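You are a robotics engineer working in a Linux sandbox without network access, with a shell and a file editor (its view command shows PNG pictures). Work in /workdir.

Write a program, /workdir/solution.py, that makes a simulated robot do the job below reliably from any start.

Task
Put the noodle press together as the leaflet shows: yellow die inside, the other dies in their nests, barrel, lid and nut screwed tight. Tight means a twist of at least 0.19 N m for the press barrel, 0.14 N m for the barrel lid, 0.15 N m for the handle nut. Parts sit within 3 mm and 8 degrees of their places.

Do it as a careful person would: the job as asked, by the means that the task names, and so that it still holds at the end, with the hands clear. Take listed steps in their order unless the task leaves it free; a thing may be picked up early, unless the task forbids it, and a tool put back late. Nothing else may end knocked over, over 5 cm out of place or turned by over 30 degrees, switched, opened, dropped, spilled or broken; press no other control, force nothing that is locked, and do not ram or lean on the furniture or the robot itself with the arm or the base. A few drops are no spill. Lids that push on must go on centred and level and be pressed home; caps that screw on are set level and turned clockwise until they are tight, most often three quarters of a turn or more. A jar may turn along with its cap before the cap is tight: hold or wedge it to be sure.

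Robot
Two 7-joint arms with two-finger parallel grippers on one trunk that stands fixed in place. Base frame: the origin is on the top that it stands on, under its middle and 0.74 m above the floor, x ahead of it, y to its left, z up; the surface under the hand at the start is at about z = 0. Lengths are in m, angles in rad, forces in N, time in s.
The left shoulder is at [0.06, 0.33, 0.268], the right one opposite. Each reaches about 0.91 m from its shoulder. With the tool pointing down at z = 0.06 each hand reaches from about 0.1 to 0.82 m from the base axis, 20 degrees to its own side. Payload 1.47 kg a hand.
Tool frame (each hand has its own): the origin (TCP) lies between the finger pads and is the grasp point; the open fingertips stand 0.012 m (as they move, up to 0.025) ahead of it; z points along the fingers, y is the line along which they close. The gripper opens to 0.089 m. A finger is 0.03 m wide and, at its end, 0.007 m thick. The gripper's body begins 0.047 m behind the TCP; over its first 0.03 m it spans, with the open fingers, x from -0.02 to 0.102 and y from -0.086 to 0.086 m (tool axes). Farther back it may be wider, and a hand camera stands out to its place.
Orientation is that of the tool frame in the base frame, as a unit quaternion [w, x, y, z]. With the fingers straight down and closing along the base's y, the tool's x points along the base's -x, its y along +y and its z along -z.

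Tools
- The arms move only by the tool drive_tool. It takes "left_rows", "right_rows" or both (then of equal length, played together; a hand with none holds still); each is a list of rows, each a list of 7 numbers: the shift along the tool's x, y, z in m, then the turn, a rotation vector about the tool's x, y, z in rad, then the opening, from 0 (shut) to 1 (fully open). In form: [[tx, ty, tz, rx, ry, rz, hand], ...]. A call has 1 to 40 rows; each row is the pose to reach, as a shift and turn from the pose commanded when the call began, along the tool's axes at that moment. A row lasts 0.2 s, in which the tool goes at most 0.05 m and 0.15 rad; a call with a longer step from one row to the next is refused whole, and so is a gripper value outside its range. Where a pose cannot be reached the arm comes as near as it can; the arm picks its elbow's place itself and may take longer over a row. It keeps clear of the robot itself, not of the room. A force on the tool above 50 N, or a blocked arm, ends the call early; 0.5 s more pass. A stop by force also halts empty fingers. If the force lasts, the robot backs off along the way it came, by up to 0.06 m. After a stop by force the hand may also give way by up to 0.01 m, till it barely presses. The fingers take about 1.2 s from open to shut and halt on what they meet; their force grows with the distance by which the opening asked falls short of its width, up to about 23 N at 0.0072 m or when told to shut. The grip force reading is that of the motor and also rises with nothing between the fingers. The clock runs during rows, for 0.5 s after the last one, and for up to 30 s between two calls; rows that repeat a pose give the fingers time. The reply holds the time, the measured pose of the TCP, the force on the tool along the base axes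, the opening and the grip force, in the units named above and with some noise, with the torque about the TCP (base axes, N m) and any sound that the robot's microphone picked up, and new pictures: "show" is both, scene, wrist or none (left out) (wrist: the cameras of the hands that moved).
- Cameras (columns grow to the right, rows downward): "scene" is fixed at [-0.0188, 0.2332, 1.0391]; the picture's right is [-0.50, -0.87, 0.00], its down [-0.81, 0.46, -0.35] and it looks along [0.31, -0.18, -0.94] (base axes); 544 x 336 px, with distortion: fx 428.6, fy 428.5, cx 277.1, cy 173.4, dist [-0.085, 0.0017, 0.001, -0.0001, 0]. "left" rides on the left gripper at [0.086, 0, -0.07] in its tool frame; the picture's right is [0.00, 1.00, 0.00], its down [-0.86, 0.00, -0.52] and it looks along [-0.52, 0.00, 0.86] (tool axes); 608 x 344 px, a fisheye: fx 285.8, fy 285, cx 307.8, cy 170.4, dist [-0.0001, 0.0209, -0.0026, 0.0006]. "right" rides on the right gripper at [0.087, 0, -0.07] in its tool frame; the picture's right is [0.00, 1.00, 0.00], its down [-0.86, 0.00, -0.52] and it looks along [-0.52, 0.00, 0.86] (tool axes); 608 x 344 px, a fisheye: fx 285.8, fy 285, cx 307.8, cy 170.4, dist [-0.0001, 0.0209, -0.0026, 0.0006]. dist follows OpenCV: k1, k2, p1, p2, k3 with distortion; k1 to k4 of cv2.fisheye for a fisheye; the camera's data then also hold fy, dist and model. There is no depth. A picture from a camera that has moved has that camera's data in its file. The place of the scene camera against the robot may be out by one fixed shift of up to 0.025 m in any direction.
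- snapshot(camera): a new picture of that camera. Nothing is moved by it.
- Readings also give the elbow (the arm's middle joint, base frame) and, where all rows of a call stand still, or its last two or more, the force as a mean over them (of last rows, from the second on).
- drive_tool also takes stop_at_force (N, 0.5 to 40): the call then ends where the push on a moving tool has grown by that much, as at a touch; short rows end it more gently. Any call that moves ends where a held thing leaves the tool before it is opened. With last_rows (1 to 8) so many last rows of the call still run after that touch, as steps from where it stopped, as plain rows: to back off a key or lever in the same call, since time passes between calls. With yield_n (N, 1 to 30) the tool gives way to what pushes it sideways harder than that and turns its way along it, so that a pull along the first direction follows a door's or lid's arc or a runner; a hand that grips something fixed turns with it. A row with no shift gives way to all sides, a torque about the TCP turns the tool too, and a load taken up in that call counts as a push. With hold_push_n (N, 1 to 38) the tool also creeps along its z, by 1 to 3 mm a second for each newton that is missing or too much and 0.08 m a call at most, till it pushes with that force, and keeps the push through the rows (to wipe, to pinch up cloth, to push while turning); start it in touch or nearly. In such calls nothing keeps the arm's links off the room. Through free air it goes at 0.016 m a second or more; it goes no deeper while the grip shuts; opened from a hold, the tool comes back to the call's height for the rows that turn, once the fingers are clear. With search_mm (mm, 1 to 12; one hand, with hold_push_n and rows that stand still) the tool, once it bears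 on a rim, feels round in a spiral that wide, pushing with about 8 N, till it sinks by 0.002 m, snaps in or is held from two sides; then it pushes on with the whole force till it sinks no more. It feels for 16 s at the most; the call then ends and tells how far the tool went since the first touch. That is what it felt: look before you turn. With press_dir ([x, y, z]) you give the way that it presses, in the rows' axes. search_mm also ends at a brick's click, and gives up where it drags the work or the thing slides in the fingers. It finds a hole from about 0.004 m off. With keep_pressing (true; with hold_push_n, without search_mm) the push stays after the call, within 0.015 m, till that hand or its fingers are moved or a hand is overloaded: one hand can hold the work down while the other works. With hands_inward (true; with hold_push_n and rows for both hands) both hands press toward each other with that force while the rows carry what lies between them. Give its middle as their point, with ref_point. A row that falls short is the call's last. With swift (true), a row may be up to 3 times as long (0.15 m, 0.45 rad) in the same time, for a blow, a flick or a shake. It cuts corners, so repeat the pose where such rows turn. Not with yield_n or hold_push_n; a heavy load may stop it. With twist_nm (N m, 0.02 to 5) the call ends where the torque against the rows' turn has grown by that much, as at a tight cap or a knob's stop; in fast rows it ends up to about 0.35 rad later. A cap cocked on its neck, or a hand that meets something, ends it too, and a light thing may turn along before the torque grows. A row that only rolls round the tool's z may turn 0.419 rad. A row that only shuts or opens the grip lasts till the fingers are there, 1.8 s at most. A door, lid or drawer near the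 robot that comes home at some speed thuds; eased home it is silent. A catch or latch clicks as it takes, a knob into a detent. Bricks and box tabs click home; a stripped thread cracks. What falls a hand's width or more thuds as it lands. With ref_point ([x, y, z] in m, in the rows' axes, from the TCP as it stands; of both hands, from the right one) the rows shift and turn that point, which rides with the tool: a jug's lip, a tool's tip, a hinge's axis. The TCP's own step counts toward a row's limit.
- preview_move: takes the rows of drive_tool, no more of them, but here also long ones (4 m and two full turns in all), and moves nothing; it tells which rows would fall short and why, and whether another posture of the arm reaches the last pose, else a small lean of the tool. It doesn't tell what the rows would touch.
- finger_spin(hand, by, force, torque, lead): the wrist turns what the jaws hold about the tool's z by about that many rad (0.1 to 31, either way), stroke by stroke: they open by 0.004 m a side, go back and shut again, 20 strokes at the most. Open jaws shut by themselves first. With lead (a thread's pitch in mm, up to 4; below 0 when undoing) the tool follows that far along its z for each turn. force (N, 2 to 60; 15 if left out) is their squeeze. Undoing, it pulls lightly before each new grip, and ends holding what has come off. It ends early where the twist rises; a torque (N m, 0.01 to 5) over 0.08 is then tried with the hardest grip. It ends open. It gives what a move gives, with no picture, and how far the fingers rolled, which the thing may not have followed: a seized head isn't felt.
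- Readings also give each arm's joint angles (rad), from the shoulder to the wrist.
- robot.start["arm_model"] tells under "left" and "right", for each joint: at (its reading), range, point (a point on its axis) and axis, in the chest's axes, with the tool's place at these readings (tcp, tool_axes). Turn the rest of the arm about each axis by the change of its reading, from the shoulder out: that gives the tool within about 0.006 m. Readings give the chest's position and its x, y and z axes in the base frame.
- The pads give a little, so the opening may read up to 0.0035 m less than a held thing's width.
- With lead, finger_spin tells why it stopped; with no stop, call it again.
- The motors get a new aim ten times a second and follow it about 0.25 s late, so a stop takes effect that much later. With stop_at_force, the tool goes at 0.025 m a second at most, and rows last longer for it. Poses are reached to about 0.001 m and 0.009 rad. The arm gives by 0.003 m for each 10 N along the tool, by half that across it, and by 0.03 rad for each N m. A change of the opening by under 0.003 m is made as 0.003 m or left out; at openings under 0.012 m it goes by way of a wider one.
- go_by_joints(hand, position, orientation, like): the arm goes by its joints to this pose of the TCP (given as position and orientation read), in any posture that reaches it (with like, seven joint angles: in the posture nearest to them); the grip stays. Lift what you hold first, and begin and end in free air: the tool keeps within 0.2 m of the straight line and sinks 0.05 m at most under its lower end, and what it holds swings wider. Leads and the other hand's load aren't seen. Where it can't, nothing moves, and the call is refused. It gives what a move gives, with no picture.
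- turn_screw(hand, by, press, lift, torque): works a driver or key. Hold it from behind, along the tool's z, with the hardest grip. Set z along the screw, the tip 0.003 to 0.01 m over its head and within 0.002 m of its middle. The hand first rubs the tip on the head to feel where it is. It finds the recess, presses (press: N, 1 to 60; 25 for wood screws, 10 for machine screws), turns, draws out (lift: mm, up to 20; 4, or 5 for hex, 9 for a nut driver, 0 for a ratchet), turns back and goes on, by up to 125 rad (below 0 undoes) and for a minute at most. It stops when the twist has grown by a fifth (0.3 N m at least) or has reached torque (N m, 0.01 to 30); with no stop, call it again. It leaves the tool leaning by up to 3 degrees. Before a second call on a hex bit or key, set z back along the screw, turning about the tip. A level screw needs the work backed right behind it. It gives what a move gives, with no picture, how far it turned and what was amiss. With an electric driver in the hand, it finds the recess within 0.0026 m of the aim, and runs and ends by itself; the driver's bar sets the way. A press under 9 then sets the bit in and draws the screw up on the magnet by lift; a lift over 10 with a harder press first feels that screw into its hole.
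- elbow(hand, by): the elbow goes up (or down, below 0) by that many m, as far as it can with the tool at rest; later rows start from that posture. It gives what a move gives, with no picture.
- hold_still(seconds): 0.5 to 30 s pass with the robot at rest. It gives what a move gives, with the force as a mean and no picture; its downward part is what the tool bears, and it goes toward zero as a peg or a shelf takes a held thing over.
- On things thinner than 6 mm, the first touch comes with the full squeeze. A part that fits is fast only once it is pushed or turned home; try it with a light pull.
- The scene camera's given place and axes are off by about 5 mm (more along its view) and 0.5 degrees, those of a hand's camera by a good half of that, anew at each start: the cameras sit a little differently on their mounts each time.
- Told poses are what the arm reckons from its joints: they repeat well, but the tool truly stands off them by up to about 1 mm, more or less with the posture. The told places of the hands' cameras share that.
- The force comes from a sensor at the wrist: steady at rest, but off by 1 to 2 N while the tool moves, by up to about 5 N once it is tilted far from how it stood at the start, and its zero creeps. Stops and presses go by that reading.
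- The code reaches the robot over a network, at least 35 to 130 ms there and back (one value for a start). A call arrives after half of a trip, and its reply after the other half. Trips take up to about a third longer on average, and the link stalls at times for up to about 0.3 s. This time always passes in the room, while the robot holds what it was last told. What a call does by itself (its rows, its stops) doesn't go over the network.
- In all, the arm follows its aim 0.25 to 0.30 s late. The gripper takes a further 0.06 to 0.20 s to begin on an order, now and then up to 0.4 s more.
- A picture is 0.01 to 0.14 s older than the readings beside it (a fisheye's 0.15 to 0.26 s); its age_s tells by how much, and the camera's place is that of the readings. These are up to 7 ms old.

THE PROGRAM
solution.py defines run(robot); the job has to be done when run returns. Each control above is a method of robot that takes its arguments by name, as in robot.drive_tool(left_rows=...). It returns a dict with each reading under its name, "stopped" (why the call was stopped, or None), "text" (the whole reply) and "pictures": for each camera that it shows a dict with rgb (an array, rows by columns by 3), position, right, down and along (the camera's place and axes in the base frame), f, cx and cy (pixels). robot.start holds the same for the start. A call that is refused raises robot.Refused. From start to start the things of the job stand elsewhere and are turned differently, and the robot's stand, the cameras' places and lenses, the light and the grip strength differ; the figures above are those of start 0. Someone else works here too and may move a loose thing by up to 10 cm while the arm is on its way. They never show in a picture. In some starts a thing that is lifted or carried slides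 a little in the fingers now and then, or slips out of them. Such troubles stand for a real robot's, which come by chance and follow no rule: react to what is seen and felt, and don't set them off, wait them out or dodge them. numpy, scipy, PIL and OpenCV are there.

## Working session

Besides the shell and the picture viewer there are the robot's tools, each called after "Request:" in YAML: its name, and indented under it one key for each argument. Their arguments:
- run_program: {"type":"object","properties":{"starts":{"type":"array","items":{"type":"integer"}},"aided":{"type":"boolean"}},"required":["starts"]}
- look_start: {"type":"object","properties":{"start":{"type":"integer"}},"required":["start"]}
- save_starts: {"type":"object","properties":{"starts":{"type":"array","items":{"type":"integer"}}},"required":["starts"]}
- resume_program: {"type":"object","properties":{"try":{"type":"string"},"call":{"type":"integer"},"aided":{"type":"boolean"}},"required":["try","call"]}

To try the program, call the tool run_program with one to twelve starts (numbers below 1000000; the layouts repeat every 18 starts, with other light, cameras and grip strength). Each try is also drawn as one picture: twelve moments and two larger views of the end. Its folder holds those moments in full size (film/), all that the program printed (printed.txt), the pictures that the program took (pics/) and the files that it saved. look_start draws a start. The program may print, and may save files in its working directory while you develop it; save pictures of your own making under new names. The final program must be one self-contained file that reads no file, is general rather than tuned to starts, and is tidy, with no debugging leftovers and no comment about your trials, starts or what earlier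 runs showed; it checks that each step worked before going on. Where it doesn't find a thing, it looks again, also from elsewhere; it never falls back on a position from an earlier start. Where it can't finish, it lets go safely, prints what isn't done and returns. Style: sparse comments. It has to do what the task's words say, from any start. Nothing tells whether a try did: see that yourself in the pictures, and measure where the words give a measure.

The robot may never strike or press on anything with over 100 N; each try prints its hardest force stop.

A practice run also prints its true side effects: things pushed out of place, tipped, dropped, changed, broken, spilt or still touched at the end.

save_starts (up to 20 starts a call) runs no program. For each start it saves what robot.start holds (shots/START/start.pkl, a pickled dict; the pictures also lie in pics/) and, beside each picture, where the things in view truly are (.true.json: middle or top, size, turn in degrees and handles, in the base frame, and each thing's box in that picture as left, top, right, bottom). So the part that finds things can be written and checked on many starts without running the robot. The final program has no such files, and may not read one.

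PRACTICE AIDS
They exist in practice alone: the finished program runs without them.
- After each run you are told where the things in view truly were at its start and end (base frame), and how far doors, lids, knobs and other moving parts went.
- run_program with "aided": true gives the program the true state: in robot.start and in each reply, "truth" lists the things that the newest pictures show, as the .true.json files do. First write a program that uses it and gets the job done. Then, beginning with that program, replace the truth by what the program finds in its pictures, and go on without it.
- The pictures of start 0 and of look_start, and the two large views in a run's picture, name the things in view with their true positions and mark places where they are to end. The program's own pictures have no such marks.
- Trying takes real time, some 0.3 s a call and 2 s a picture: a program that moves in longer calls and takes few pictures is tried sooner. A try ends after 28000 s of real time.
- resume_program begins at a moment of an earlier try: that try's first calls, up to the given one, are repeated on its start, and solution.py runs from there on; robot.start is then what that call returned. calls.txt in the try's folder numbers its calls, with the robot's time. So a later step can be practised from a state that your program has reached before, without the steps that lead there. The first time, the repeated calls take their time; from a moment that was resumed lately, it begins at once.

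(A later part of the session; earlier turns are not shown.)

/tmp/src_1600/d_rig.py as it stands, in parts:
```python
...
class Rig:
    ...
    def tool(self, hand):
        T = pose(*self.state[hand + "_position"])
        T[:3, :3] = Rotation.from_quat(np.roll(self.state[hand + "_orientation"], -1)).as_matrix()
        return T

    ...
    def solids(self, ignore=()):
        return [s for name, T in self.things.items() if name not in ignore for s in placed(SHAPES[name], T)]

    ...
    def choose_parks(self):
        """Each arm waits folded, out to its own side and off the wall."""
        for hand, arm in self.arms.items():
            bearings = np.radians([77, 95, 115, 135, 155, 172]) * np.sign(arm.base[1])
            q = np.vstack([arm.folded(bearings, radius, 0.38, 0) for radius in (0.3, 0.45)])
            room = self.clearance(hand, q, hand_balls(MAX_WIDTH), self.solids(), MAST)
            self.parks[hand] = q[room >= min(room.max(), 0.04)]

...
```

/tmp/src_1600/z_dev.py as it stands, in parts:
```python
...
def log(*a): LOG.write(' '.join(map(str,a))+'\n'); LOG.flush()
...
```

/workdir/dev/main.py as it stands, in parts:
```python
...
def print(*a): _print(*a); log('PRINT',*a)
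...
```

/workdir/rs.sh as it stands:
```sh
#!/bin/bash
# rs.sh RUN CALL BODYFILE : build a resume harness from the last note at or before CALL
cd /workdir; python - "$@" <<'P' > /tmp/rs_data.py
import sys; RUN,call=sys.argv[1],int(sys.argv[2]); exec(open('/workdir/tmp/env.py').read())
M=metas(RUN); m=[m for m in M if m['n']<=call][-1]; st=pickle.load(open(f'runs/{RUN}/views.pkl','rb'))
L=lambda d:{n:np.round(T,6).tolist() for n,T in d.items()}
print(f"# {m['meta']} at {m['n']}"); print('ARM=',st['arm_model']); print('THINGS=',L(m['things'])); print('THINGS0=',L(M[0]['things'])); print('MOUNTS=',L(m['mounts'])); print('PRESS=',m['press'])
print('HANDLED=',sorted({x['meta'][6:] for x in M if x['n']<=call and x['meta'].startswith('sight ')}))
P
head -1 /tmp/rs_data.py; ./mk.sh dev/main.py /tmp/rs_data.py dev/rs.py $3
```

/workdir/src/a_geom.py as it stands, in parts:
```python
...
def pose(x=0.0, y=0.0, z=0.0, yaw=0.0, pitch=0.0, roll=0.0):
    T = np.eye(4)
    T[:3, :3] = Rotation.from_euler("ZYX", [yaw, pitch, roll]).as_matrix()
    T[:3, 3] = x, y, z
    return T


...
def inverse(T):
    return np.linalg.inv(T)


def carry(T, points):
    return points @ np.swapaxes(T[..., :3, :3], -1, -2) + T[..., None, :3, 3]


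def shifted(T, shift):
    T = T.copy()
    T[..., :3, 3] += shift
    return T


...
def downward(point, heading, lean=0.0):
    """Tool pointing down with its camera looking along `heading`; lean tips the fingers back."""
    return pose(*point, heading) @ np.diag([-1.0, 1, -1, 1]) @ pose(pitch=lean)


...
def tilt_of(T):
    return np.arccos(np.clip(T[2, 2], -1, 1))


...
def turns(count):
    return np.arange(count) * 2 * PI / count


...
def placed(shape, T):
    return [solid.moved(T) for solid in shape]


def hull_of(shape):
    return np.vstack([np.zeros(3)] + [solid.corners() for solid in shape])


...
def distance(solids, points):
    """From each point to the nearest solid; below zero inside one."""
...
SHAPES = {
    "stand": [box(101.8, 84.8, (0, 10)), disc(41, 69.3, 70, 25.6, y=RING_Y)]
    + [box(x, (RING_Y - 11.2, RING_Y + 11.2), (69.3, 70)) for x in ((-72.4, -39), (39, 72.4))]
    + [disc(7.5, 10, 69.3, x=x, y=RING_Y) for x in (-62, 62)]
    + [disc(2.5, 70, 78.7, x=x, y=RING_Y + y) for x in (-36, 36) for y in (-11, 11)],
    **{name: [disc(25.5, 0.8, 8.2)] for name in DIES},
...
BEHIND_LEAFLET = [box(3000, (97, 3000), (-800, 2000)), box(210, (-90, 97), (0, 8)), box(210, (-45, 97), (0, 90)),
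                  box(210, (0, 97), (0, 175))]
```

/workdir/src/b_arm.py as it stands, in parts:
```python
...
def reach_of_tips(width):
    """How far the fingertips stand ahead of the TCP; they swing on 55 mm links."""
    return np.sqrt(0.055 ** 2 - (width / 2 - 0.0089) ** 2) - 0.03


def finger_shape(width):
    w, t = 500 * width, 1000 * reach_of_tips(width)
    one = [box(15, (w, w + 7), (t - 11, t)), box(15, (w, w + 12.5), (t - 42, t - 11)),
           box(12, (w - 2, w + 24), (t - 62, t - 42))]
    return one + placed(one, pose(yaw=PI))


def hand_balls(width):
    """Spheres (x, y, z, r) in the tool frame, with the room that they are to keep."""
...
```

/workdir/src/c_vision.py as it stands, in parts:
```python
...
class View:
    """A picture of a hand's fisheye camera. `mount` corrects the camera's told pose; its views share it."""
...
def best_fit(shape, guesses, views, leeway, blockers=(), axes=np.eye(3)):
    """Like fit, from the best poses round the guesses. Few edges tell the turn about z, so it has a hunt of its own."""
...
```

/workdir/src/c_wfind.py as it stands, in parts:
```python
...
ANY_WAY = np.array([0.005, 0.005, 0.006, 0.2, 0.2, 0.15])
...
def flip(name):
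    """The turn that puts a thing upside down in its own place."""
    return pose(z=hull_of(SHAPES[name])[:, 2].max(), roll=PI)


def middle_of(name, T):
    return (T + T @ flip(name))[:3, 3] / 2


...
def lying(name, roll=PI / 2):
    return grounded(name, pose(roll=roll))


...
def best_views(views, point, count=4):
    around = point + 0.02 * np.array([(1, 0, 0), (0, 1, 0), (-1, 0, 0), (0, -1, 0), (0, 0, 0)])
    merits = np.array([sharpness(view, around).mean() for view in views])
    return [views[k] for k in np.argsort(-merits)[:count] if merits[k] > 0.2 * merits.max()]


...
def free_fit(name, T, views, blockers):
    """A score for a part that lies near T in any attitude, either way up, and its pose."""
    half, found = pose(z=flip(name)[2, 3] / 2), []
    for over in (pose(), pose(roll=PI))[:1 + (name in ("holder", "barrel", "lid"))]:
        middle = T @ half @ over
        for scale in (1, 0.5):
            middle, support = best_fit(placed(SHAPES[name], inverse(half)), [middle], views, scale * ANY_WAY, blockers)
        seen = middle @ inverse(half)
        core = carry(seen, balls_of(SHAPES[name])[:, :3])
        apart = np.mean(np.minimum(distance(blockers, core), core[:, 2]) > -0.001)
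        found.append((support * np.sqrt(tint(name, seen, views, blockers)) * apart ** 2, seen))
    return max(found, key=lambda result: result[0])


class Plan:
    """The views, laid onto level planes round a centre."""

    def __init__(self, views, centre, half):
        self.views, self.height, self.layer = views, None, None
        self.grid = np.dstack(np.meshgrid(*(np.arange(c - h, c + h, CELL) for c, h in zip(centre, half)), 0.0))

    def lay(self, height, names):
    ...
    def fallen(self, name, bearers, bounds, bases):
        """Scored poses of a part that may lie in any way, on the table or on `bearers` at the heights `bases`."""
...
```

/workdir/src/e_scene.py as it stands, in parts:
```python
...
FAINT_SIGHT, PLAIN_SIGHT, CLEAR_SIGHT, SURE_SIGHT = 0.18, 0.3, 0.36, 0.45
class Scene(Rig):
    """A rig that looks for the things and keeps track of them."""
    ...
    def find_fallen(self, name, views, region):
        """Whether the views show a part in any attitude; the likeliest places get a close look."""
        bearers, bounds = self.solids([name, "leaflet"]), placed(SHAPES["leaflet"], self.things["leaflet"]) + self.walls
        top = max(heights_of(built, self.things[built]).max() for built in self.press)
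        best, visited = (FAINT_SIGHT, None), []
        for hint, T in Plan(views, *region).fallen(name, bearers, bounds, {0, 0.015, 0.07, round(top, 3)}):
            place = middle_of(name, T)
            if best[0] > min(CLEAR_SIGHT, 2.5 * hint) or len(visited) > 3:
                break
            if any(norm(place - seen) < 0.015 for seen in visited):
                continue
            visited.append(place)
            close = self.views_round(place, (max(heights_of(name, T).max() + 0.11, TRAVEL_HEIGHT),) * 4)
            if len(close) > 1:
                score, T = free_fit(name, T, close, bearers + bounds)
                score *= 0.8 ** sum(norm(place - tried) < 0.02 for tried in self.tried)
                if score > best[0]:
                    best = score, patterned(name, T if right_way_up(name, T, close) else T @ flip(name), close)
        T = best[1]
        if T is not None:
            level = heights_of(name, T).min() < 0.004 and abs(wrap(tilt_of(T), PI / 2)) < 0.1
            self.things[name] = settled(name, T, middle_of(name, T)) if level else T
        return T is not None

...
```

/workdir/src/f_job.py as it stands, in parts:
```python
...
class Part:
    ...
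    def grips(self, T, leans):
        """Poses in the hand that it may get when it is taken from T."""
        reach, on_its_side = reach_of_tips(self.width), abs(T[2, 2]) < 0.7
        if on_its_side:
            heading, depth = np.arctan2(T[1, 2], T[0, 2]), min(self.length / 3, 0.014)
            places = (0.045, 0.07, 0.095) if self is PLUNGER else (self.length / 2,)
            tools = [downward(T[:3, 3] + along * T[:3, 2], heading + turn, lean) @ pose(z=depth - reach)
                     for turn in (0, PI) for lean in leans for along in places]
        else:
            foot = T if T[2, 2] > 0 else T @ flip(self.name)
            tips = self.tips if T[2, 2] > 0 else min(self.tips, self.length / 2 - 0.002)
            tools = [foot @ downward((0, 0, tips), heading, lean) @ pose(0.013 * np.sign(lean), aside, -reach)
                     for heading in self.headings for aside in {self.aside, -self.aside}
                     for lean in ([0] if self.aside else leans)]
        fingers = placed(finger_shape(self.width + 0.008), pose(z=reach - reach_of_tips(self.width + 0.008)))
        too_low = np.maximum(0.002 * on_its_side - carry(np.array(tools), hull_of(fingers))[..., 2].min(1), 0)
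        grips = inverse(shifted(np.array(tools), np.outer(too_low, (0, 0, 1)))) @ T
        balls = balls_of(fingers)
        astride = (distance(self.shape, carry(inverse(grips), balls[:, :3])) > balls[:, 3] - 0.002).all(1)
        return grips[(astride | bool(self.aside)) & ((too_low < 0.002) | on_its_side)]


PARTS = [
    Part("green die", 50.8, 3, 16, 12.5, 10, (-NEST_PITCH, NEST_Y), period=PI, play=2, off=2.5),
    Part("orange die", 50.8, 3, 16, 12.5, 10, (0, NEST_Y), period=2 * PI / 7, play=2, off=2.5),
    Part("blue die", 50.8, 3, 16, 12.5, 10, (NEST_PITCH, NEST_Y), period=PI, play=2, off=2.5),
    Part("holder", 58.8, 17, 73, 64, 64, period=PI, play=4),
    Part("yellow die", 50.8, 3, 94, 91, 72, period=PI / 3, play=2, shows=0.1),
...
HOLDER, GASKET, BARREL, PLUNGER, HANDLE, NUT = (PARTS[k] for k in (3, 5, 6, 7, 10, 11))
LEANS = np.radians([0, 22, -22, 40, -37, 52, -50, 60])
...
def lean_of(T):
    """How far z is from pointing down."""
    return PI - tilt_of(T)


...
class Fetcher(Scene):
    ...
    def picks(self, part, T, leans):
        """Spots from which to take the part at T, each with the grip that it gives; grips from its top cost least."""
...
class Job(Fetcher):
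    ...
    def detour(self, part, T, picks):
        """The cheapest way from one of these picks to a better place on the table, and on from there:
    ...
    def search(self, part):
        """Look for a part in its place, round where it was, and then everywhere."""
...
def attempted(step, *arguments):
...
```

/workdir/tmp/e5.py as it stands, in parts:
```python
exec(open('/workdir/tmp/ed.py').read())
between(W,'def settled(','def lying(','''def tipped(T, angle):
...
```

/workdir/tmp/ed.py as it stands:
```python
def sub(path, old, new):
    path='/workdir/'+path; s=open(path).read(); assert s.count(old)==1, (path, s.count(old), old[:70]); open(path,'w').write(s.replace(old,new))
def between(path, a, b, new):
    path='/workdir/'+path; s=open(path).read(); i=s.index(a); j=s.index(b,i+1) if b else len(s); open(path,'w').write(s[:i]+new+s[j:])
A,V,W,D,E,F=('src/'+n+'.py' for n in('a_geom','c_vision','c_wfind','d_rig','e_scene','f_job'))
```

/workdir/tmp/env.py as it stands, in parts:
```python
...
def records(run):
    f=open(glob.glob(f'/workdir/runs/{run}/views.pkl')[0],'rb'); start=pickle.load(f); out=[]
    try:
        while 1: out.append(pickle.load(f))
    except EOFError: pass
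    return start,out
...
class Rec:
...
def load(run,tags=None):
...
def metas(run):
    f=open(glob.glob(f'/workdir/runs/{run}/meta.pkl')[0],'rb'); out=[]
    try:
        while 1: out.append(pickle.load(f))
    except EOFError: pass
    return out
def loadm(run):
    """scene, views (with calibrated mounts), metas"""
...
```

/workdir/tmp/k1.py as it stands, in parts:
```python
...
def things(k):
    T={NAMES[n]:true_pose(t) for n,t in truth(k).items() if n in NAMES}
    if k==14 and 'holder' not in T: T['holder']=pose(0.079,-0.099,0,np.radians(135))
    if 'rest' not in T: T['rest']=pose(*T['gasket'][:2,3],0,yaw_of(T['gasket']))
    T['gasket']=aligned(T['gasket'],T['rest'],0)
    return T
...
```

Request:
resume_program:
  try: "052_start1003"
  call: 300
  aided: true

```text
start 1003: the program ran to its end; ended at 1120 s after 175 calls; force stops 0; side effects: none; picture: runs/054_start1003/film.png
truly, at the start (base frame, m): press stand middle [0.41, 0.03, 0.04], turned -71.0 degrees; thin noodle die middle [0.243, 0.147, 0.005], turned 163.0 degrees; flat noodle die middle [0.322, 0.266, 0.005], turned 147.0 degrees; thick noodle die middle [0.236, 0.349, 0.005], turned 43.0 degrees; wide noodle die middle [0.426, 0.211, 0.005], turned 107.0 degrees; die holder middle [0.257, 0.552, 0.015], turned 130.0 degrees; barrel gasket middle [0.448, 0.438, 0.017], turned -113.0 degrees; press plunger middle [0.559, -0.301, 0.066], turned 123.0 degrees; buffer ring middle [0.245, -0.046, 0.006], turned 55.0 degrees; press handle middle [0.438, -0.397, 0.008], turned -97.0 degrees; press barrel middle [0.464, -0.149, 0.028], turned 14.0 degrees; barrel lid middle [0.221, -0.142, 0.009], turned -41.0 degrees; handle nut middle [0.244, -0.234, 0.009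], turned -81.0 degrees; wooden rest middle [0.448, 0.438, 0.007], turned -113.0 degrees; leaflet middle [0.658, 0.039, 0.133], turned -91.0 degrees
truly, at the end (base frame, m): press stand middle [0.41, 0.03, 0.04], turned -71.0 degrees; flat noodle die middle [0.342, 0.074, 0.015], turned 109.0 degrees; thick noodle die middle [0.364, 0.014, 0.015], turned -174.0 degrees; wide noodle die middle [0.385, -0.046, 0.015], turned 108.0 degrees; die holder middle [0.445, 0.041, 0.079], turned 110.0 degrees; press plunger middle [0.579, -0.011, 0.063], turned -80.0 degrees; buffer ring middle [0.245, -0.046, 0.006], turned 55.0 degrees; press handle middle [0.438, -0.397, 0.008], turned -97.0 degrees; press barrel middle [0.445, 0.041, 0.126], turned -172.0 degrees; barrel lid middle [0.221, -0.142, 0.009], turned -41.0 degrees; handle nut middle [0.244, -0.234, 0.009], turned -81.0 degrees; leaflet middle [0.658, 0.039, 0.133], turned -90.0 degrees
```

```bash
cd /workdir; grep -v "^#" runs/054_start1003/log.txt | cut -c1-220; cat tmp/drops.py; cat dev/drop.py | head -50; ls runs | grep 032
```

```text
PRESS err=[0.5, -0.0] z=0.0/0 tilt=0.0/0 yaw=-71/-71 s=0.50 change [0.4, -1.0] axis [0.4455 0.0419]
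CHECK plunger err=[-130.4, 49.1] z=81.0/-6 tilt=0.0/40 yaw=-59/-80 s=0.03 off [3.1, -3.8] true=[0.579, -0.011, 0.063] z=[-0.006, 0.133] yaw=-80.0 tilt=40
CLOSE plunger s=0.24 4 [ 0.552 -0.003  0.079] tilt 8 up
CLOSE plunger s=0.15 4 [ 0.568 -0.062  0.007] tilt 90 up
CLOSE plunger s=0.14 4 [ 0.567 -0.105  0.006] tilt 91 up
CLOSE plunger s=0.07 4 [ 0.236 -0.136  0.084] tilt 15 up
SEARCH plunger err=[-27.5, 7.7] z=13.4/-6 tilt=8.1/40 yaw=-13/-80 False
{'name': 'press plunger', 'centre': [0.579, -0.011, 0.063], 'size': [0.044, 0.044, 0.132], 'yaw': -80.0, 'tilt': 40, 'foot_top_z': [-0.006, 0.133]}
exec(open('/workdir/tmp/env.py').read())
DROPRUNS=['032_start22','032_start24','032_start29','032_start30','032_start31','032_start33']
def drops(runs=DROPRUNS):
    for run in runs:
        r,V,M=loadm(run)
        for k,m in enumerate(M):
            if m['meta'].startswith('dropped'):
                end=M[k+1]['n'] if k+1<len(M) else 1e9; name=m['meta'][8:]
                vs=[v for v in V if m['n']<v.n<=end][:4]
                if vs: yield run,r,V,m,name,vs,vs[-1].raw[name]
def patch(v,p,half=0.06,size=200):
    uv=v.project(np.array([p],float))[0]; h=half/norm(p-v.eye)*v.focal[0]
    im=(255*np.clip(v.rgb/np.percentile(v.rgb,99),0,1)**0.8).astype(np.uint8)
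    k=size/2/h; A=np.float32([[-k,0,size/2+k*uv[0]],[0,-k,size/2+k*uv[1]]])
    return cv2.warpAffine(im,A,(size,size),flags=cv2.INTER_CUBIC),A
def stored(kind):
    for run,m,n,d in pickle.load(open('/workdir/tmp/grips.pkl','rb')):
        if m['meta'].startswith(kind):
            v=View.__new__(View); v.__dict__.update(d); v.image=v.image.astype(np.float32); v.range=v.range.astype(np.float32); v.rgb=v.image
            yield run,m,n,v
PART={p.name:p for p in PARTS}

class Drop(Dev):
    def work(s):
        s.survey([p.name for p in PARTS]); s.press_doubted=False
        seed=int(abs(s.things['stand'][0,3])*1e5); rng=np.random.default_rng(seed)
        built={0:0,1:4,2:6,3:7}[int(os.environ.get('B',seed%4))]
        log('built',built)
        for k,p in enumerate(PARTS):
            try:
                if k<built:
                    for s.attempt in range(2):
                        if k in(4,5):
                            if attempted(lambda: s.insert(s.fetch(p),p)): s.press.append(p.name); break
                        elif attempted(s.mount,p): break
                    continue
                log('===== drop',p.name); s.attempt=1
                t=s.robot.truth[p.name]
                if norm(p.middle(s.things[p.name])[:2]-t['centre'][:2])>0.01: s.search(p)
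                src=s.things[p.name][:3,3].copy()
                try: h=s.fetch(p)
                except Trouble as e:
                    print(e); s.let_go(p); s.search(p); h=s.fetch(p)
                g=s.held[h][1]; dst=s.target(p,0)[:3,3]; u=rng.choice([0.0,0.4,0.6,0.75,0.85,0.93,1.0]) if p is not GASKET else rng.choice([0.03,0.8,0.97])
                xy=src+(dst-src)*u+rng.normal(size=3)*0.003
                z=max(rng.uniform(0.15,0.2),max(s.things[n][2,3]+[q.length for q in PARTS if q.name==n][0] for n in s.press[1:])+0.04 if built else 0)
                sp=s.spots(h,[pose(*xy[:2],z,a)@inverse(g) for a in turns(8)],np.zeros(3),s.load(h))
                s.go(sp[0]); v=(dst-src)/norm(dst-src)*rng.uniform(0.0,0.03)*(u<0.9); v=v@s.aim[h][:3,:3]; w=rng.uniform(-0.12,0.12)*(u<0.9)
                s.held[h]=None; o=s.opening[h]/MAX_WIDTH; big=min((p.width+0.012)/MAX_WIDTH,1)
                s.call('drive_tool',**{h+'_rows':[[*map(float,v*(i-1)*(i>1)),0,0,w*i,big] for i in range(1,5)]}); s.aim[h]=s.tool(h); s.way_out[h]=None; s.opening[h]=big*MAX_WIDTH
                s.things[p.name]=pose(*xy[:2]); s.jaws(h,0)
                s.note('dropped '+p.name)
                s.views_round(xy,(0.27+0.1*(built>6),)*4)
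                t=s.robot.truth[p.name]; log('DROP',p.name,f'u={u} from',xy[:2].round(3),f'z={z:.2f}',t['centre'],t['foot_top_z'],'tilt',t['tilt'],'yaw',t['yaw'],'in stand frame',carry(inverse(s.things['stand']),np.array([t['centre']]))[0].round(3))
                T=pose(0,0,0,np.radians(t['yaw']),np.radians(t['tilt'])); s.things[p.name]=shifted(T,t['centre']-p.middle(T))
            except Trouble as e:
                print(e); attempted(s.let_go,p)
Dev=Drop
import os
032_start22
032_start24
032_start29
032_start30
032_start31
032_start33
```

```bash
cd /workdir; grep -H "^SEARCH" runs/0[3-5]*/log.txt | python -c "
import sys,re
n=0
for l in sys.stdin:
    m=re.search(r'tilt=([\d.]+)/(\d+)',l)
    if m:
        n+=1; e,t=float(m[1]),int(m[2]); o=abs((t+45)%90-45)
        if o>10 or abs(abs(90-e)-abs(90-t))>10: print(l.strip().replace('runs/','').replace('/log.txt:SEARCH','')[:110])
print(n)
"; grep -H "^DROP" runs/032*/log.txt | python -c "
import sys,re
n=0
for l in sys.stdin:
    t=int(re.search(r'tilt (\d+)',l)[1]); n+=1
    if abs((t+45)%90-45)>10: print(re.sub(r'from.*z=','',l.strip().replace('runs/','').replace('/log.txt:DROP',''))[:150])
print(n)
"
```

```text
031_start14 gasket err=[0.9, -2.4] z=81.0/79 tilt=0.0/19 yaw=74/-102 False
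031_start14 gasket err=[0.9, -2.4] z=81.0/79 tilt=0.0/19 yaw=74/-102 False
031_start14 gasket err=[0.9, -2.4] z=81.0/79 tilt=0.0/19 yaw=74/-102 False
031_start14 gasket err=[0.9, -2.4] z=81.0/79 tilt=0.0/19 yaw=74/-102 False
031_start14 gasket err=[0.9, -2.4] z=81.0/79 tilt=0.0/19 yaw=74/-102 False
031_start14 gasket err=[0.9, -2.4] z=81.0/79 tilt=0.0/19 yaw=74/-102 False
031_start14 gasket err=[0.9, -2.4] z=81.0/79 tilt=0.0/19 yaw=74/-102 False
031_start15 gasket err=[0.2, 2.7] z=81.0/77 tilt=0.0/20 yaw=-178/-164 True
032_start24 handle err=[-1.1, -4.7] z=0.0/0 tilt=0.0/90 yaw=-16/-16 False
033_start2 gasket err=[-1.3, 1.4] z=81.0/79 tilt=0.0/16 yaw=93/-130 True
033_start24 gasket err=[-0.6, 1.0] z=14.3/3 tilt=18.1/17 yaw=20/-141 False
033_start24 gasket err=[-0.3, 0.3] z=14.5/3 tilt=18.1/17 yaw=-44/-141 False
033_start8 handle err=[-137.7, 395.9] z=3.8/0 tilt=19.9/90 yaw=-14/-93 False
033_start8 handle err=[-137.7, 395.9] z=3.8/0 tilt=19.9/90 yaw=-14/-93 False
033_start8 handle err=[-137.7, 395.9] z=3.8/0 tilt=19.9/90 yaw=-14/-93 False
033_start8 handle err=[-137.7, 395.9] z=3.8/0 tilt=19.9/90 yaw=-14/-93 False
033_start8 handle err=[-137.7, 395.9] z=3.8/0 tilt=19.9/90 yaw=-14/-93 False
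035_start8 buffer ring err=[-0.5, 0.5] z=195.3/189 tilt=20.5/160 yaw=-16/-17 False
036_start9 nut err=[0.8, 0.8] z=17.7/0 tilt=158.1/90 yaw=-6/173 False
041_start101 orange die err=[0.0, 0.6] z=9.6/0 tilt=20.5/21 yaw=-10/-166 False
042_start106 gasket err=[-0.4, -0.8] z=81.0/78 tilt=0.0/15 yaw=-70/-164 True
046_start115 yellow die err=[5.9, 1.4] z=72.0/60 tilt=0.0/43 yaw=100/91 True
046_start115 barrel err=[0.0, 0.7] z=94.1/7 tilt=163.0/163 yaw=0/142 False
046_start115 barrel err=[-2.1, 1.6] z=89.9/7 tilt=163.2/163 yaw=19/121 False
046_start115 barrel err=[-0.1, 0.3] z=93.9/7 tilt=165.8/165 yaw=-2/-116 False
046_start118 gasket err=[-0.5, -1.1] z=81.0/79 tilt=0.0/15 yaw=-59/162 True
046_start120 gasket err=[-2.2, -1.3] z=81.0/80 tilt=0.0/14 yaw=94/159 True
046_start120 buffer ring err=[2.2, 1.2] z=194.2/171 tilt=22.3/0 yaw=-20/161 False
047_start122 gasket err=[-2.1, -1.3] z=81.0/78 tilt=0.0/15 yaw=74/-12 True
054_start1003 plunger err=[-27.5, 7.7] z=13.4/-6 tilt=8.1/40 yaw=-13/-80 False
220
032_start22 lid u=0.6 0.21 [0.242, -0.21, 0.025] [0.009, 0.041] tilt 13 yaw -92.0 in stand frame [ 0.008 -0.067  0.025]
032_start24 plunger u=0.75 0.16 [0.498, -0.19, 0.019] [-0.027, 0.064] tilt 104 yaw -127.0 in stand frame [ 0.102 -0.019  0.019]
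032_start29 orange die u=0.75 0.17 [0.464, -0.144, 0.022] [0.009, 0.036] tilt 161 yaw -68.0 in stand frame [ 0.059 -0.046  0.022]
032_start29 blue die u=0.75 0.17 [0.511, -0.126, 0.013] [-0.002, 0.029] tilt 22 yaw -2.0 in stand frame [ 0.107 -0.031  0.013]
032_start31 blue die u=0.4 0.15 [0.303, 0.23, 0.01] [-0.001, 0.021] tilt 13 yaw -86.0 in stand frame [-0.224 -0.034  0.01 ]
032_start31 nut u=0.6 0.18 [0.364, -0.074, 0.022] [0.009, 0.035] tilt 19 yaw -146.0 in stand frame [ 0.083 -0.077  0.022]
39
```

```bash
cd /workdir; cat > /tmp/p1.py <<'E'
exec(open('/workdir/tmp/env.py').read())
r,V,M=loadm('054_start1003')
r.things=dict(M[-1]['things']); r.walls=placed(BEHIND_LEAFLET,r.things['leaflet'])
print([(k,v.n,v.tool[:3,3].round(2).tolist()) for k,v in enumerate(V)])
pickle.dump(([v.__dict__ for v in V],r.things),open('/tmp/p1.pkl','wb'))
E
OMP_NUM_THREADS=1 python /tmp/p1.py | sed 's/, /,/g'
```

```text
[(0,4,[0.45,0.04,0.32]),(1,6,[0.45,0.04,0.32]),(2,13,[0.45,0.04,0.32]),(3,20,[0.5,-0.05,0.27]),(4,27,[0.5,-0.05,0.27]),(5,29,[0.5,-0.05,0.27]),(6,31,[0.5,-0.05,0.27]),(7,38,[0.54,-0.0,0.26]),(8,45,[0.54,-0.0,0.26]),(9,47,[0.54,-0.0,0.26]),(10,49,[0.54,-0.0,0.26]),(11,57,[0.57,-0.07,0.15]),(12,66,[0.57,-0.07,0.15]),(13,68,[0.57,-0.07,0.15]),(14,71,[0.57,-0.06,0.15]),(15,80,[0.57,-0.1,0.15]),(16,89,[0.57,-0.1,0.15]),(17,92,[0.57,-0.1,0.15]),(18,94,[0.57,-0.1,0.15]),(19,105,[0.23,-0.14,0.26]),(20,107,[0.23,-0.14,0.26]),(21,109,[0.23,-0.14,0.26]),(22,119,[0.23,-0.14,0.26]),(23,127,[0.58,-0.01,0.2]),(24,129,[0.58,-0.01,0.2]),(25,132,[0.58,-0.01,0.2]),(26,141,[0.58,-0.01,0.2]),(27,149,[0.58,-0.01,0.24]),(28,151,[0.58,-0.01,0.24]),(29,158,[0.58,-0.01,0.24]),(30,160,[0.58,-0.01,0.24]),(31,168,[0.55,-0.01,0.15]),(32,170,[0.55,-0.01,0.15]),(33,173,[0.55,-0.01,0.15]),(34,175,[0.55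,-0.01,0.15])]
```

```bash
cd /workdir; cat > /tmp/p2.py <<'E'
exec(open('/workdir/tmp/env.py').read())
D,things=pickle.load(open('/tmp/p1.pkl','rb')); V=[]
for d in D: v=View.__new__(View); v.__dict__.update(d); V.append(v)
r=Scene.__new__(Scene); r.things=things; walls=placed(BEHIND_LEAFLET,things['leaflet']); name='plunger'
bearers, bounds = r.solids([name, "leaflet"]), placed(SHAPES["leaflet"], things["leaflet"]) + walls
def leaning(name,T,views,blockers):
    guesses=[T@pose(yaw=a,pitch=b)@pose(yaw=-a) for b in (0.45,0.85) for a in turns(12)]
    return best_fit(SHAPES[name],guesses,views,ANY_WAY,blockers)[0]
def show(s,T): return f'{s:.2f} {middle_of(name,T).round(3)} tilt {np.degrees(tilt_of(T)):.0f} foot {T[:3,3].round(3)}'
t=time.time(); F=Plan(V[:7],(0.5,-0.05),(0.3,0.3)).fallen(name,bearers,bounds,{0,0.015,0.07,0.166}); print(time.time()-t)
for (h,T),close in zip(F,(V[7:11],V[11:15],V[15:19],V[19:23])):
    print('hint',show(h,T)); t=time.time()
    s,T2=free_fit(name,T,close,bearers+bounds); print('  close',show(s,T2),round(time.time()-t,1)); t=time.time()
    for S in (T,T2): print('  lean',show(*free_fit(name,leaning(name,S,close,bearers+bounds),close,bearers+bounds)),round(time.time()-t,1)); t=time.time()
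for h,T in F:
    vs=best_views(V[:7],middle_of(name,T)); print(show(h,T),'->',show(*free_fit(name,leaning(name,T,vs,bearers+bounds),vs,bearers+bounds)))
E
OMP_NUM_THREADS=1 python /tmp/p2.py
```

```text
15.011604309082031
hint 0.25 [ 0.542 -0.004  0.081] tilt 2 foot [ 0.545 -0.003  0.015]
  close 0.24 [ 0.552 -0.003  0.079] tilt 8 foot [ 0.542 -0.004  0.013] 0.9
  lean 0.43 [ 0.58  -0.011  0.065] tilt 39 foot [ 0.539 -0.003  0.014] 3.6
  lean 0.43 [ 0.58  -0.011  0.065] tilt 39 foot [ 0.539 -0.003  0.014] 3.6
hint 0.25 [ 0.55  -0.007  0.077] tilt 9 foot [ 0.541 -0.003  0.012]
  close 0.15 [ 0.555 -0.01   0.079] tilt 14 foot [ 0.541 -0.002  0.015] 1.0
  lean 0.38 [ 0.58  -0.011  0.064] tilt 40 foot [ 0.538 -0.002  0.014] 4.3
  lean 0.38 [ 0.58  -0.011  0.065] tilt 40 foot [ 0.539 -0.002  0.014] 4.1
hint 0.23 [ 0.567 -0.066  0.007] tilt 93 foot [0.569 0.    0.01 ]
  close 0.21 [ 0.568 -0.069  0.006] tilt 91 foot [ 0.569 -0.004  0.007] 0.8
  lean 0.19 [ 0.568 -0.069  0.006] tilt 91 foot [ 0.569 -0.003  0.007] 3.4
  lean 0.15 [ 0.567 -0.059  0.   ] tilt 89 foot [ 0.568  0.007 -0.001] 3.5
hint 0.17 [ 0.567 -0.104  0.007] tilt 92 foot [ 0.567 -0.169  0.009]
  close 0.04 [ 0.562 -0.098  0.014] tilt 59 foot [ 0.599 -0.14  -0.019] 0.6
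  lean 0.15 [ 0.566 -0.104  0.01 ] tilt 81 foot [ 0.577 -0.168 -0.   ] 2.2
  lean 0.00 [ 0.619 -0.074 -0.012] tilt 73 foot [ 0.638 -0.134 -0.031] 2.0
0.25 [ 0.542 -0.004  0.081] tilt 2 foot [ 0.545 -0.003  0.015] -> 0.46 [ 0.579 -0.011  0.067] tilt 38 foot [ 0.539 -0.003  0.015]
0.25 [ 0.55  -0.007  0.077] tilt 9 foot [ 0.541 -0.003  0.012] -> 0.44 [ 0.579 -0.011  0.067] tilt 38 foot [ 0.539 -0.003  0.015]
0.23 [ 0.567 -0.066  0.007] tilt 93 foot [0.569 0.    0.01 ] -> 0.22 [ 0.567 -0.066  0.007] tilt 93 foot [0.569 0.    0.01 ]
0.17 [ 0.567 -0.104  0.007] tilt 92 foot [ 0.567 -0.169  0.009] -> 0.25 [ 0.61  -0.116  0.008] tilt 99 foot [ 0.591 -0.178  0.019]
0.14 [ 0.234 -0.139  0.086] tilt 5 foot [ 0.229 -0.138  0.02 ] -> 0.06 [ 0.261 -0.114  0.049] tilt 43 foot [ 0.235 -0.15   0.001]
0.11 [0.409 0.023 0.082] tilt 94 foot [ 0.47  -0.001  0.086] -> 0.09 [0.464 0.018 0.018] tilt 159 foot [ 0.472 -0.004  0.079]
0.04 [ 0.233 -0.06   0.061] tilt 28 foot [ 0.247 -0.032  0.003] -> 0.02 [ 0.236 -0.107  0.005] tilt 87 foot [ 0.253 -0.044  0.001]
0.02 [0.441 0.027 0.133] tilt 20 foot [0.463 0.033 0.072] -> 0.06 [0.441 0.045 0.124] tilt 28 foot [0.471 0.038 0.066]
```

```bash
cd /workdir; cat > /tmp/e.py <<'E'
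exec(open('/workdir/tmp/ed.py').read())
sub(W,'''    return max(found, key=lambda result: result[0])


class Plan:''','''    return max(found, key=lambda result: result[0])


def leaning_fit(name, T, views, blockers):
    """Like free_fit, for a part that is tipped far from T, as where it leans on something."""
    guesses = [T @ pose(yaw=way, pitch=angle) @ pose(yaw=-way) for angle in (0.45, 0.85) for way in turns(12)]
    return free_fit(name, best_fit(SHAPES[name], guesses, views, ANY_WAY, blockers)[0], views, blockers)


class Plan:''')
sub(E,'''                score, T = free_fit(name, T, close, bearers + bounds)
''','''                score, T = free_fit(name, T, close, bearers + bounds)
                if score < CLEAR_SIGHT:
                    leaning = leaning_fit(name, T, close, bearers + bounds)
                    score, T = leaning if leaning[0] > max(1.2 * score, PLAIN_SIGHT) else (score, T)
''')
E
python /tmp/e.py; cat > /tmp/p3.py <<'E'
exec(open('/workdir/tmp/env.py').read())
st,R=records('054_start1003'); M=metas('054_start1003'); st=dict(R[-1]['state'],arm_model=st['arm_model'] if 'arm_model' in st else pickle.load(open('runs/053_start1003/views.pkl','rb'))['arm_model'])
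s=Job(Rec(st)); s.things=dict(M[-1]['things']); s.press=list(M[-1]['press']); s.walls=placed(BEHIND_LEAFLET,s.things['leaflet']); s.choose_parks()
s.spread=Delaunay([T[:2,3] for T in metas('053_start1003')[0]['things'].values()]+[a.base for a in s.arms.values()])
def mk(foot,tilt,az): return pose(*foot,np.radians(az),np.radians(tilt))
for T in (mk((0.539,-0.003,0.014),39.5,-11),mk((0.539,0.15,0.014),39.5,10),mk((0.525,0.12,0.018),55,0),mk((0.535,-0.08,0.018),55,40)):
    s.things['plunger']=T; print(middle_of('plunger',T).round(3),distance(placed(SHAPES['leaflet'],s.things['leaflet']),carry(T,hull_of(SHAPES['plunger']))).min())
    t=time.time(); P=s.picks(PLUNGER,T,LEANS); print(len(P),[(p.hand,round(p.cost,1),round(np.degrees(lean_of(p.goal))),round(np.degrees(lean_of(g))),(1000*inverse(g)[:3,3]).round()) for p,g in P[:4]],time.time()-t)
    d=s.detour(PLUNGER,T,P); print(d[0],d[3] and np.degrees(tilt_of(d[3].goal@d[2])))
E
OMP_NUM_THREADS=1 python /tmp/p3.py
```

```text
[ 0.58  -0.011  0.065] 0.007392444620175416
0 [] 0.448300838470459
inf None
[0.58  0.157 0.065] 0.0081627207212744
0 [] 0.43629932403564453
inf None
[0.579 0.12  0.056] -0.00026543784984857214
6 [('right', np.float64(2.0), 0, 55, array([-9.,  0., 51.])), ('left', np.float64(2.1), 0, 55, array([-9.,  0., 51.])), ('right', np.float64(2.9), 22, 77, array([-11.,  -0.,  47.])), ('left', np.float64(2.9), 22, 77, array([-11.,  -0.,  47.]))] 0.4290740489959717
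9.01420973271574 89.99999999360867
[ 0.576 -0.045  0.056] 0.00031606668899289057
6 [('left', np.float64(6.8), 52, 107, array([-10.,  -0.,  42.])), ('left', np.float64(6.8), 50, 105, array([-11.,  -0.,  42.])), ('right', np.float64(7.1), 52, 107, array([-10.,  -0.,  42.])), ('left', np.float64(7.3), 60, 115, array([-10.,  -0.,  40.]))] 0.40455174446105957
13.778939820817737 89.99999998810718
```

```bash
cd /workdir; cat > /tmp/g1.py <<'E'
exec(open('/workdir/tmp/env.py').read())
for p in PARTS:
    print(p.name,[len(p.grips(T,LEANS)) for T in (pose(),flip(p.name),lying(p.name),lying(p.name,np.radians(99)),lying(p.name,0.35),lying(p.name,0.7),lying(p.name,1.0))])
E
python /tmp/g1.py > /tmp/g_old.txt; cat > /tmp/e.py <<'E'
exec(open('/workdir/tmp/ed.py').read())
sub(F,'''        reach, on_its_side = reach_of_tips(self.width), abs(T[2, 2]) < 0.7
''','''        reach, on_its_side = reach_of_tips(self.width), abs(T[2, 2]) < (0.9 if self is PLUNGER else 0.7)
''')
between(F,'''        fingers = placed(finger_shape(self.width + 0.008), pose(z=reach''','''        astride = ''','''        ahead = reach - reach_of_tips(self.width + 0.008)
        fingers = hull_of(finger_shape(self.width + 0.008)) + (0, 0, ahead)
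        too_low = np.maximum(0.002 * on_its_side - carry(np.array(tools), fingers)[..., 2].min(1), 0)
        grips = inverse(shifted(np.array(tools), np.outer(too_low, (0, 0, 1)))) @ T
        balls = hand_balls(self.width + 0.008) + (0, 0, ahead, -0.001)
''')
E
python /tmp/e.py; python /tmp/g1.py > /tmp/g_new.txt; diff /tmp/g_old.txt /tmp/g_new.txt; OMP_NUM_THREADS=1 python /tmp/p3.py
```

```text
8c8
< plunger [128, 80, 46, 45, 128, 128, 48]
---
> plunger [128, 80, 42, 41, 128, 35, 39]
[ 0.58  -0.011  0.065] 0.007392444620175416
0 [] 0.2801852226257324
inf None
[0.58  0.157 0.065] 0.0081627207212744
24 [('left', np.float64(2.6), 0, 39, array([-7.,  0., 53.])), ('right', np.float64(2.8), 22, 61, array([-10.,  -0.,  50.])), ('left', np.float64(2.8), 22, 61, array([-10.,  -0.,  50.])), ('right', np.float64(2.8), 22, 61, array([-10.,   0.,  50.]))] 0.47547054290771484
4.3258723566157045 0.0
[0.579 0.12  0.056] -0.00026543784984857214
6 [('right', np.float64(2.0), 0, 55, array([-9.,  0., 51.])), ('left', np.float64(2.1), 0, 55, array([-9.,  0., 51.])), ('right', np.float64(2.9), 22, 77, array([-11.,  -0.,  47.])), ('left', np.float64(2.9), 22, 77, array([-11.,  -0.,  47.]))] 0.3348541259765625
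9.01420973271574 89.99999999360867
[ 0.576 -0.045  0.056] 0.00031606668899289057
6 [('left', np.float64(6.8), 52, 107, array([-10.,  -0.,  42.])), ('left', np.float64(6.8), 50, 105, array([-11.,  -0.,  42.])), ('right', np.float64(7.0), 52, 107, array([-10.,  -0.,  42.])), ('right', np.float64(7.3), 50, 105, array([-11.,  -0.,  42.]))] 0.3736703395843506
13.780724535392972 89.99999998810718
```

```bash
cd /workdir; cat > /tmp/e.py <<'E'
exec(open('/workdir/tmp/ed.py').read())
sub(F,'''abs(T[2, 2]) < (0.9 if self is PLUNGER else 0.7)
''','''abs(T[2, 2]) < (0.4 if self is PLUNGER else 0.7)
''')
sub(F,'''            tips = self.tips if T[2, 2] > 0 else min(self.tips, self.length / 2 - 0.002)
            tools = [foot @ downward((0, 0, tips), heading, lean) @ pose(0.013 * np.sign(lean), aside, -reach)
                     for heading in self.headings for aside in {self.aside, -self.aside}
                     for lean in ([0] if self.aside else leans)]
''','''            heights = [self.tips if T[2, 2] > 0 else min(self.tips, self.length / 2 - 0.002)]
            heights += [0.035, 0.06] * (self is PLUNGER and abs(T[2, 2]) < 0.95)
            tools = [foot @ downward((0, 0, tips), heading, lean) @ pose(0.013 * np.sign(lean), aside, -reach)
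                     for tips in heights for heading in self.headings for aside in {self.aside, -self.aside}
                     for lean in ([0] if self.aside else leans)]
''')
E
python /tmp/e.py; sed -i 's/ \* (self is PLUNGER and abs(T\[2, 2\]) < 0.95)/ if self is PLUNGER and abs(T[2, 2]) < 0.95 else []/' src/f_job.py;  OMP_NUM_THREADS=1 python /tmp/p3.py
```

```text
[ 0.58  -0.011  0.065] 0.007392444620175416
14 [('right', np.float64(2.4), 27, 60, array([-14.,  -6.,  59.])), ('left', np.float64(2.4), 27, 60, array([-14.,  -6.,  59.])), ('left', np.float64(3.2), 19, 50, array([-10.,  -4.,  61.])), ('left', np.float64(3.3), 20, 60, array([-15.,  -0.,  84.]))] 0.9572029113769531
4.258769820325507 0.0
[0.58  0.157 0.065] 0.0081627207212744
16 [('right', np.float64(2.1), 20, 60, array([-15.,  -0.,  59.])), ('left', np.float64(2.1), 20, 60, array([-15.,  -0.,  59.])), ('left', np.float64(2.3), 27, 60, array([-14.,   6.,  59.])), ('right', np.float64(2.6), 10, 50, array([-11.,  -0.,  61.]))] 0.99611496925354
3.881515473223891 0.0
[0.579 0.12  0.056] -0.00026543784984857214
1 [('left', np.float64(3.5), 5, 50, array([-11.,   0.,  61.]))] 0.7949268817901611
5.585886570291928 0.0
[ 0.576 -0.045  0.056] 0.00031606668899289057
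2 [('left', np.float64(3.3), 18, 50, array([-10.,   4.,  61.])), ('right', np.float64(3.7), 18, 50, array([-10.,   4.,  61.]))] 0.851447343826294
5.673931079447158 0.0
```

```bash
cd /workdir; sed -i 's/(0.4 if self is PLUNGER else 0.7)/(0.5 if self is PLUNGER else 0.7)/' src/f_job.py; cat > /tmp/body.py <<'E'
def resumed(s,P):
    p=P['plunger']; s.doubts,s.tried=[],[]; s.handled.add('plunger'); s.things['plunger']=pose(0.5,-0.05,0)
    for s.attempt in range(1,5):
        if attempted(s.mount,p): break
E
./rs.sh 053_start1003 284 /tmp/body.py
```

```text
# place plunger at 284
```

Request:
resume_program:
  try: "052_start1003"
  call: 300
  aided: true

```text
start 1003: the program ran to its end; ended at 970 s after 85 calls; force stops 0; side effects: none; picture: runs/055_start1003/film.png
truly, at the start (base frame, m): press stand middle [0.41, 0.03, 0.04], turned -71.0 degrees; thin noodle die middle [0.243, 0.147, 0.005], turned 163.0 degrees; flat noodle die middle [0.322, 0.266, 0.005], turned 147.0 degrees; thick noodle die middle [0.236, 0.349, 0.005], turned 43.0 degrees; wide noodle die middle [0.426, 0.211, 0.005], turned 107.0 degrees; die holder middle [0.257, 0.552, 0.015], turned 130.0 degrees; barrel gasket middle [0.448, 0.438, 0.017], turned -113.0 degrees; press plunger middle [0.559, -0.301, 0.066], turned 123.0 degrees; buffer ring middle [0.245, -0.046, 0.006], turned 55.0 degrees; press handle middle [0.438, -0.397, 0.008], turned -97.0 degrees; press barrel middle [0.464, -0.149, 0.028], turned 14.0 degrees; barrel lid middle [0.221, -0.142, 0.009], turned -41.0 degrees; handle nut middle [0.244, -0.234, 0.009], turned -81.0 degrees; wooden rest middle [0.448, 0.438, 0.007], turned -113.0 degrees; leaflet middle [0.658, 0.039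, 0.133], turned -91.0 degrees
truly, at the end (base frame, m): press stand middle [0.41, 0.03, 0.04], turned -71.0 degrees; flat noodle die middle [0.342, 0.074, 0.015], turned 109.0 degrees; thick noodle die middle [0.364, 0.014, 0.015], turned -174.0 degrees; wide noodle die middle [0.385, -0.046, 0.015], turned 108.0 degrees; die holder middle [0.445, 0.041, 0.079], turned 110.0 degrees; press plunger middle [0.445, 0.041, 0.147], turned -74.0 degrees; buffer ring middle [0.245, -0.046, 0.006], turned 55.0 degrees; press handle middle [0.438, -0.397, 0.008], turned -97.0 degrees; press barrel middle [0.445, 0.041, 0.126], turned -172.0 degrees; barrel lid middle [0.221, -0.142, 0.009], turned -41.0 degrees; handle nut middle [0.244, -0.234, 0.009], turned -81.0 degrees; leaflet middle [0.663, 0.041, 0.133], turned -90.0 degrees
```

```bash
cd /workdir; grep -v "^#" runs/055_start1003/log.txt | sed -e 's/true=.*//' | cut -c1-150; grep -A22 "^PICK" runs/055_start1003/log.txt | grep "^#" | grep -v go_by | sed -e 's/ g=.*Tz=[^ ]*//' | cut -c1-150 | head -14
```

```text
--- again plunger call 0 cpu 2
PRESS err=[0.7, 0.1] z=-0.0/0 tilt=0.0/0 yaw=-71/-71 s=0.53 change [0.6, -0.9] axis [0.4457 0.0421]
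CHECK plunger err=[-127.1, 52.6] z=81.0/-6 tilt=0.0/40 yaw=-81/-80 s=0.03 off [6.2, -0.5] 
CLOSE plunger s=0.25 4 [ 0.553 -0.003  0.08 ] tilt 9 up
SEARCH plunger err=[0.8, -0.2] z=13.4/-6 tilt=39.6/40 yaw=21/-80 False
PICK plunger right 2.8 lean 28
SIGHT plunger err=[-0.2, 0.1] z=13.4/-6 tilt=39.6/40 yaw=21/-80 s=0.51
SIGHT plunger err=[0.3, 0.3] z=13.4/-6 tilt=39.6/40 yaw=21/-80 s=0.50
PUT plunger 0.5 [ 0.4658 -0.1939  0.0647]
PICK plunger right 0.1 lean 0
SIGHT plunger err=[-0.9, 1.2] z=-0.0/0 tilt=0.0/0 yaw=115/23 s=0.66
SIGHT plunger err=[-1.4, 0.8] z=0.0/0 tilt=0.0/0 yaw=115/23 s=0.70
GRIP plunger err=[0.7, 2.2] z=203.4/202 tilt=0.4/0 yaw=21/-73 s=0.49 ch [-0.1] free s=0.54 [1.2, -5.0, -0.9] slide [1.0, -0.0, -1.0]
PRESS err=[0.4, 1.2] z=-0.0/0 tilt=0.0/0 yaw=-71/-71 s=0.56 change [-0.3, 1.0] axis [0.4454 0.0431]
PRESS err=[0.4, 0.9] z=-0.0/0 tilt=0.0/0 yaw=-71/-71 s=0.59 change [0.0, -0.3] axis [0.4455 0.0428]
CHECK plunger err=[0.2, 1.4] z=81.0/81 tilt=0.0/0 yaw=-82/-74 s=0.48 off [-0.3, -0.4] 
#50 drive r t=893.8 p=[0.5419, -0.0078, 0.2571] F=[0.2, -0.8, 0.1] w=0.0403   
#53 drive r t=897.7 p=[0.5289, -0.047, 0.2169] F=[-0.2, -0.5, 0.1] w=0.0403 {'show': 'wrist'}  
#54 drive r t=900.6 p=[0.539, -0.036, 0.1664] F=[0.0, -0.9, 0.0] w=0.0403 {'stop_at_force': 10}  
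#55 drive r t=901.4 p=[0.5391, -0.0361, 0.1666] F=[0.0, -0.8, -0.2] w=0.0403 {'show': 'wrist'}  
#56 drive r t=906.4 p=[0.5634, -0.0142, 0.068] F=[-1.4, -1.0, 2.3] w=0.04 {'stop_at_force': 8}  
#57 drive r t=908.0 p=[0.5635, -0.0142, 0.0664] F=[-0.2, -0.8, 0.1] w=0.0121   
#58 drive r t=909.9 p=[0.5287, -0.0478, 0.2165] F=[-0.2, -0.8, -1.1] w=0.0121   
#62 drive r t=922.9 p=[0.4653, -0.1939, 0.0894] F=[0.1, -0.4, -0.6] w=0.0121 {'stop_at_force': 10}  
#63 drive r t=926.0 p=[0.4662, -0.1938, 0.0597] F=[-0.3, -0.7, -0.1] w=0.0121 {'stop_at_force': 4} stopped in row 13 (right hand): FORCE now lies on t
#64 drive r t=927.5 p=[0.4662, -0.1938, 0.0596] F=[-0.4, -0.7, -0.2] w=0.0203   
#65 drive r t=928.8 p=[0.4662, -0.1938, 0.0596] F=[-0.4, -0.7, 0.1] w=0.0403   
#66 drive r t=930.6 p=[0.4975, -0.2745, 0.2156] F=[-0.7, -0.8, 0.1] w=0.0403   
#67 drive r t=932.4 p=[0.4976, -0.2744, 0.2153] F=[-0.7, -0.5, 0.2] w=0.0403   
#70 drive r t=937.9 p=[0.4608, -0.1809, 0.2697] F=[-0.3, -0.6, 0.1] w=0.0403 {'show': 'wrist'}  
```

```bash
cd /workdir; cat runs/03[3-9]*/log.txt runs/0[45]*/log.txt | grep -h "^CHECK" | python -c "
import sys,re,collections,numpy as np
D=collections.defaultdict(lambda:([],[]))
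for l in sys.stdin:
    m=re.match(r'CHECK (.*?) err=\[(.*?), (.*?)\] z=([-\d.]+)/([-\d]+) .* s=([\d.]+) off \[(.*?), (.*?)\]',l)
    if m:
        e=np.hypot(float(m[2]),float(m[3])); dz=abs(float(m[4])-float(m[5])); off=np.hypot(float(m[7]),float(m[8]))
        if e<7 and dz<2.6: D[m[1]][0].append(float(m[6]))
        elif (e>12 or dz>12) and off<5: D[m[1]][1].append(float(m[6]))
for n,(a,b) in D.items(): print(n,len(a),sorted(a)[:7],np.median(a),'| absent',len(b),sorted(b)[::-1][:5])
"
```

```text
green die 55 [0.43, 0.49, 0.52, 0.54, 0.56, 0.56, 0.58] 0.66 | absent 0 []
orange die 54 [0.46, 0.5, 0.5, 0.55, 0.56, 0.56, 0.56] 0.65 | absent 1 [0.03]
blue die 56 [0.31, 0.42, 0.46, 0.5, 0.51, 0.51, 0.55] 0.65 | absent 1 [0.0]
holder 50 [0.25, 0.28, 0.31, 0.31, 0.34, 0.34, 0.35] 0.405 | absent 0 []
yellow die 51 [0.1, 0.12, 0.13, 0.13, 0.13, 0.14, 0.15] 0.24 | absent 0 []
gasket 48 [0.14, 0.17, 0.18, 0.18, 0.18, 0.19, 0.2] 0.265 | absent 0 []
barrel 148 [0.3, 0.31, 0.32, 0.32, 0.34, 0.34, 0.34] 0.44 | absent 11 [0.23, 0.13, 0.13, 0.12, 0.12]
plunger 51 [0.29, 0.29, 0.3, 0.31, 0.31, 0.32, 0.32] 0.42 | absent 1 [0.03]
lid 148 [0.28, 0.34, 0.34, 0.35, 0.35, 0.35, 0.36] 0.49 | absent 0 []
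buffer ring 49 [0.4, 0.44, 0.45, 0.49, 0.5, 0.5, 0.5] 0.54 | absent 1 [0.14]
handle 48 [0.28, 0.3, 0.31, 0.32, 0.33, 0.35, 0.36] 0.49 | absent 0 []
nut 144 [0.22, 0.24, 0.26, 0.26, 0.27, 0.3, 0.3] 0.41 | absent 0 []
```

```bash
cd /workdir; grep -B4 -A8 "^PRINT the right arm left" runs/053_start1003/log.txt | sed -e 's/ F=.*q7=/ q7=/' | cut -c1-230; grep -c "left its way" runs/04[2-8]*/log.txt runs/05*/log.txt | grep -v ":0"
```

```text
#530 go_by l t=1318.8 p=[0.1283, 0.6214, 0.3798] q7=0.019 Tz=-0.01 dq=0.044   
#531 go_by r t=1321.4 p=[0.0071, -0.8147, 0.2164] q7=0.538 Tz=0.04 dq=0.046   
#532 go_by r t=1323.7 p=[0.5384, -0.5326, 0.2381] q7=1.061 Tz=-0.01 dq=0.046   
#533 go_by r t=1325.5 p=[0.4776, -0.0556, 0.4947] q7=1.33 Tz=-0.04 dq=0.562 like=[-1.11, 1.03, 1.82, 1.88, 0.56, 1.05, 1.63] got=[-1.18, 0.47, 1.52, 1.82, 1.12, 1.45, 1.33]   
PRINT the right arm left its way (None)
--- again nut call 533 cpu 151
===== tighten nut call 533
#534 drive r t=1327.5 p=[0.4789, -0.0566, 0.4949] q7=1.328 Tz=-0.08   
#535 go_by r t=1329.2 p=[0.4789, -0.0563, 0.1945] q7=0.904 Tz=-0.07 dq=0.029   
#536 drive r t=1331.4 p=[0.4657, -0.0184, 0.1948] q7=0.876 Tz=-0.09 {'stop_at_force': 6}  
#537 drive r t=1333.4 p=[0.4658, -0.0185, 0.1948] q7=0.876 Tz=-0.05   
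#538 drive l t=1335.2 p=[0.1279, 0.6222, 0.3795] q7=0.019 Tz=-0.01   
#539 go_by l t=1337.7 p=[0.3418, 0.5582, 0.3594] q7=0.73 Tz=-0.01 dq=0.006   
runs/042_start103/log.txt:2
runs/042_start107/log.txt:1
runs/046_start115/log.txt:1
runs/047_start115/log.txt:1
runs/047_start125/log.txt:1
runs/048_start130/log.txt:2
runs/053_start1003/log.txt:1
```

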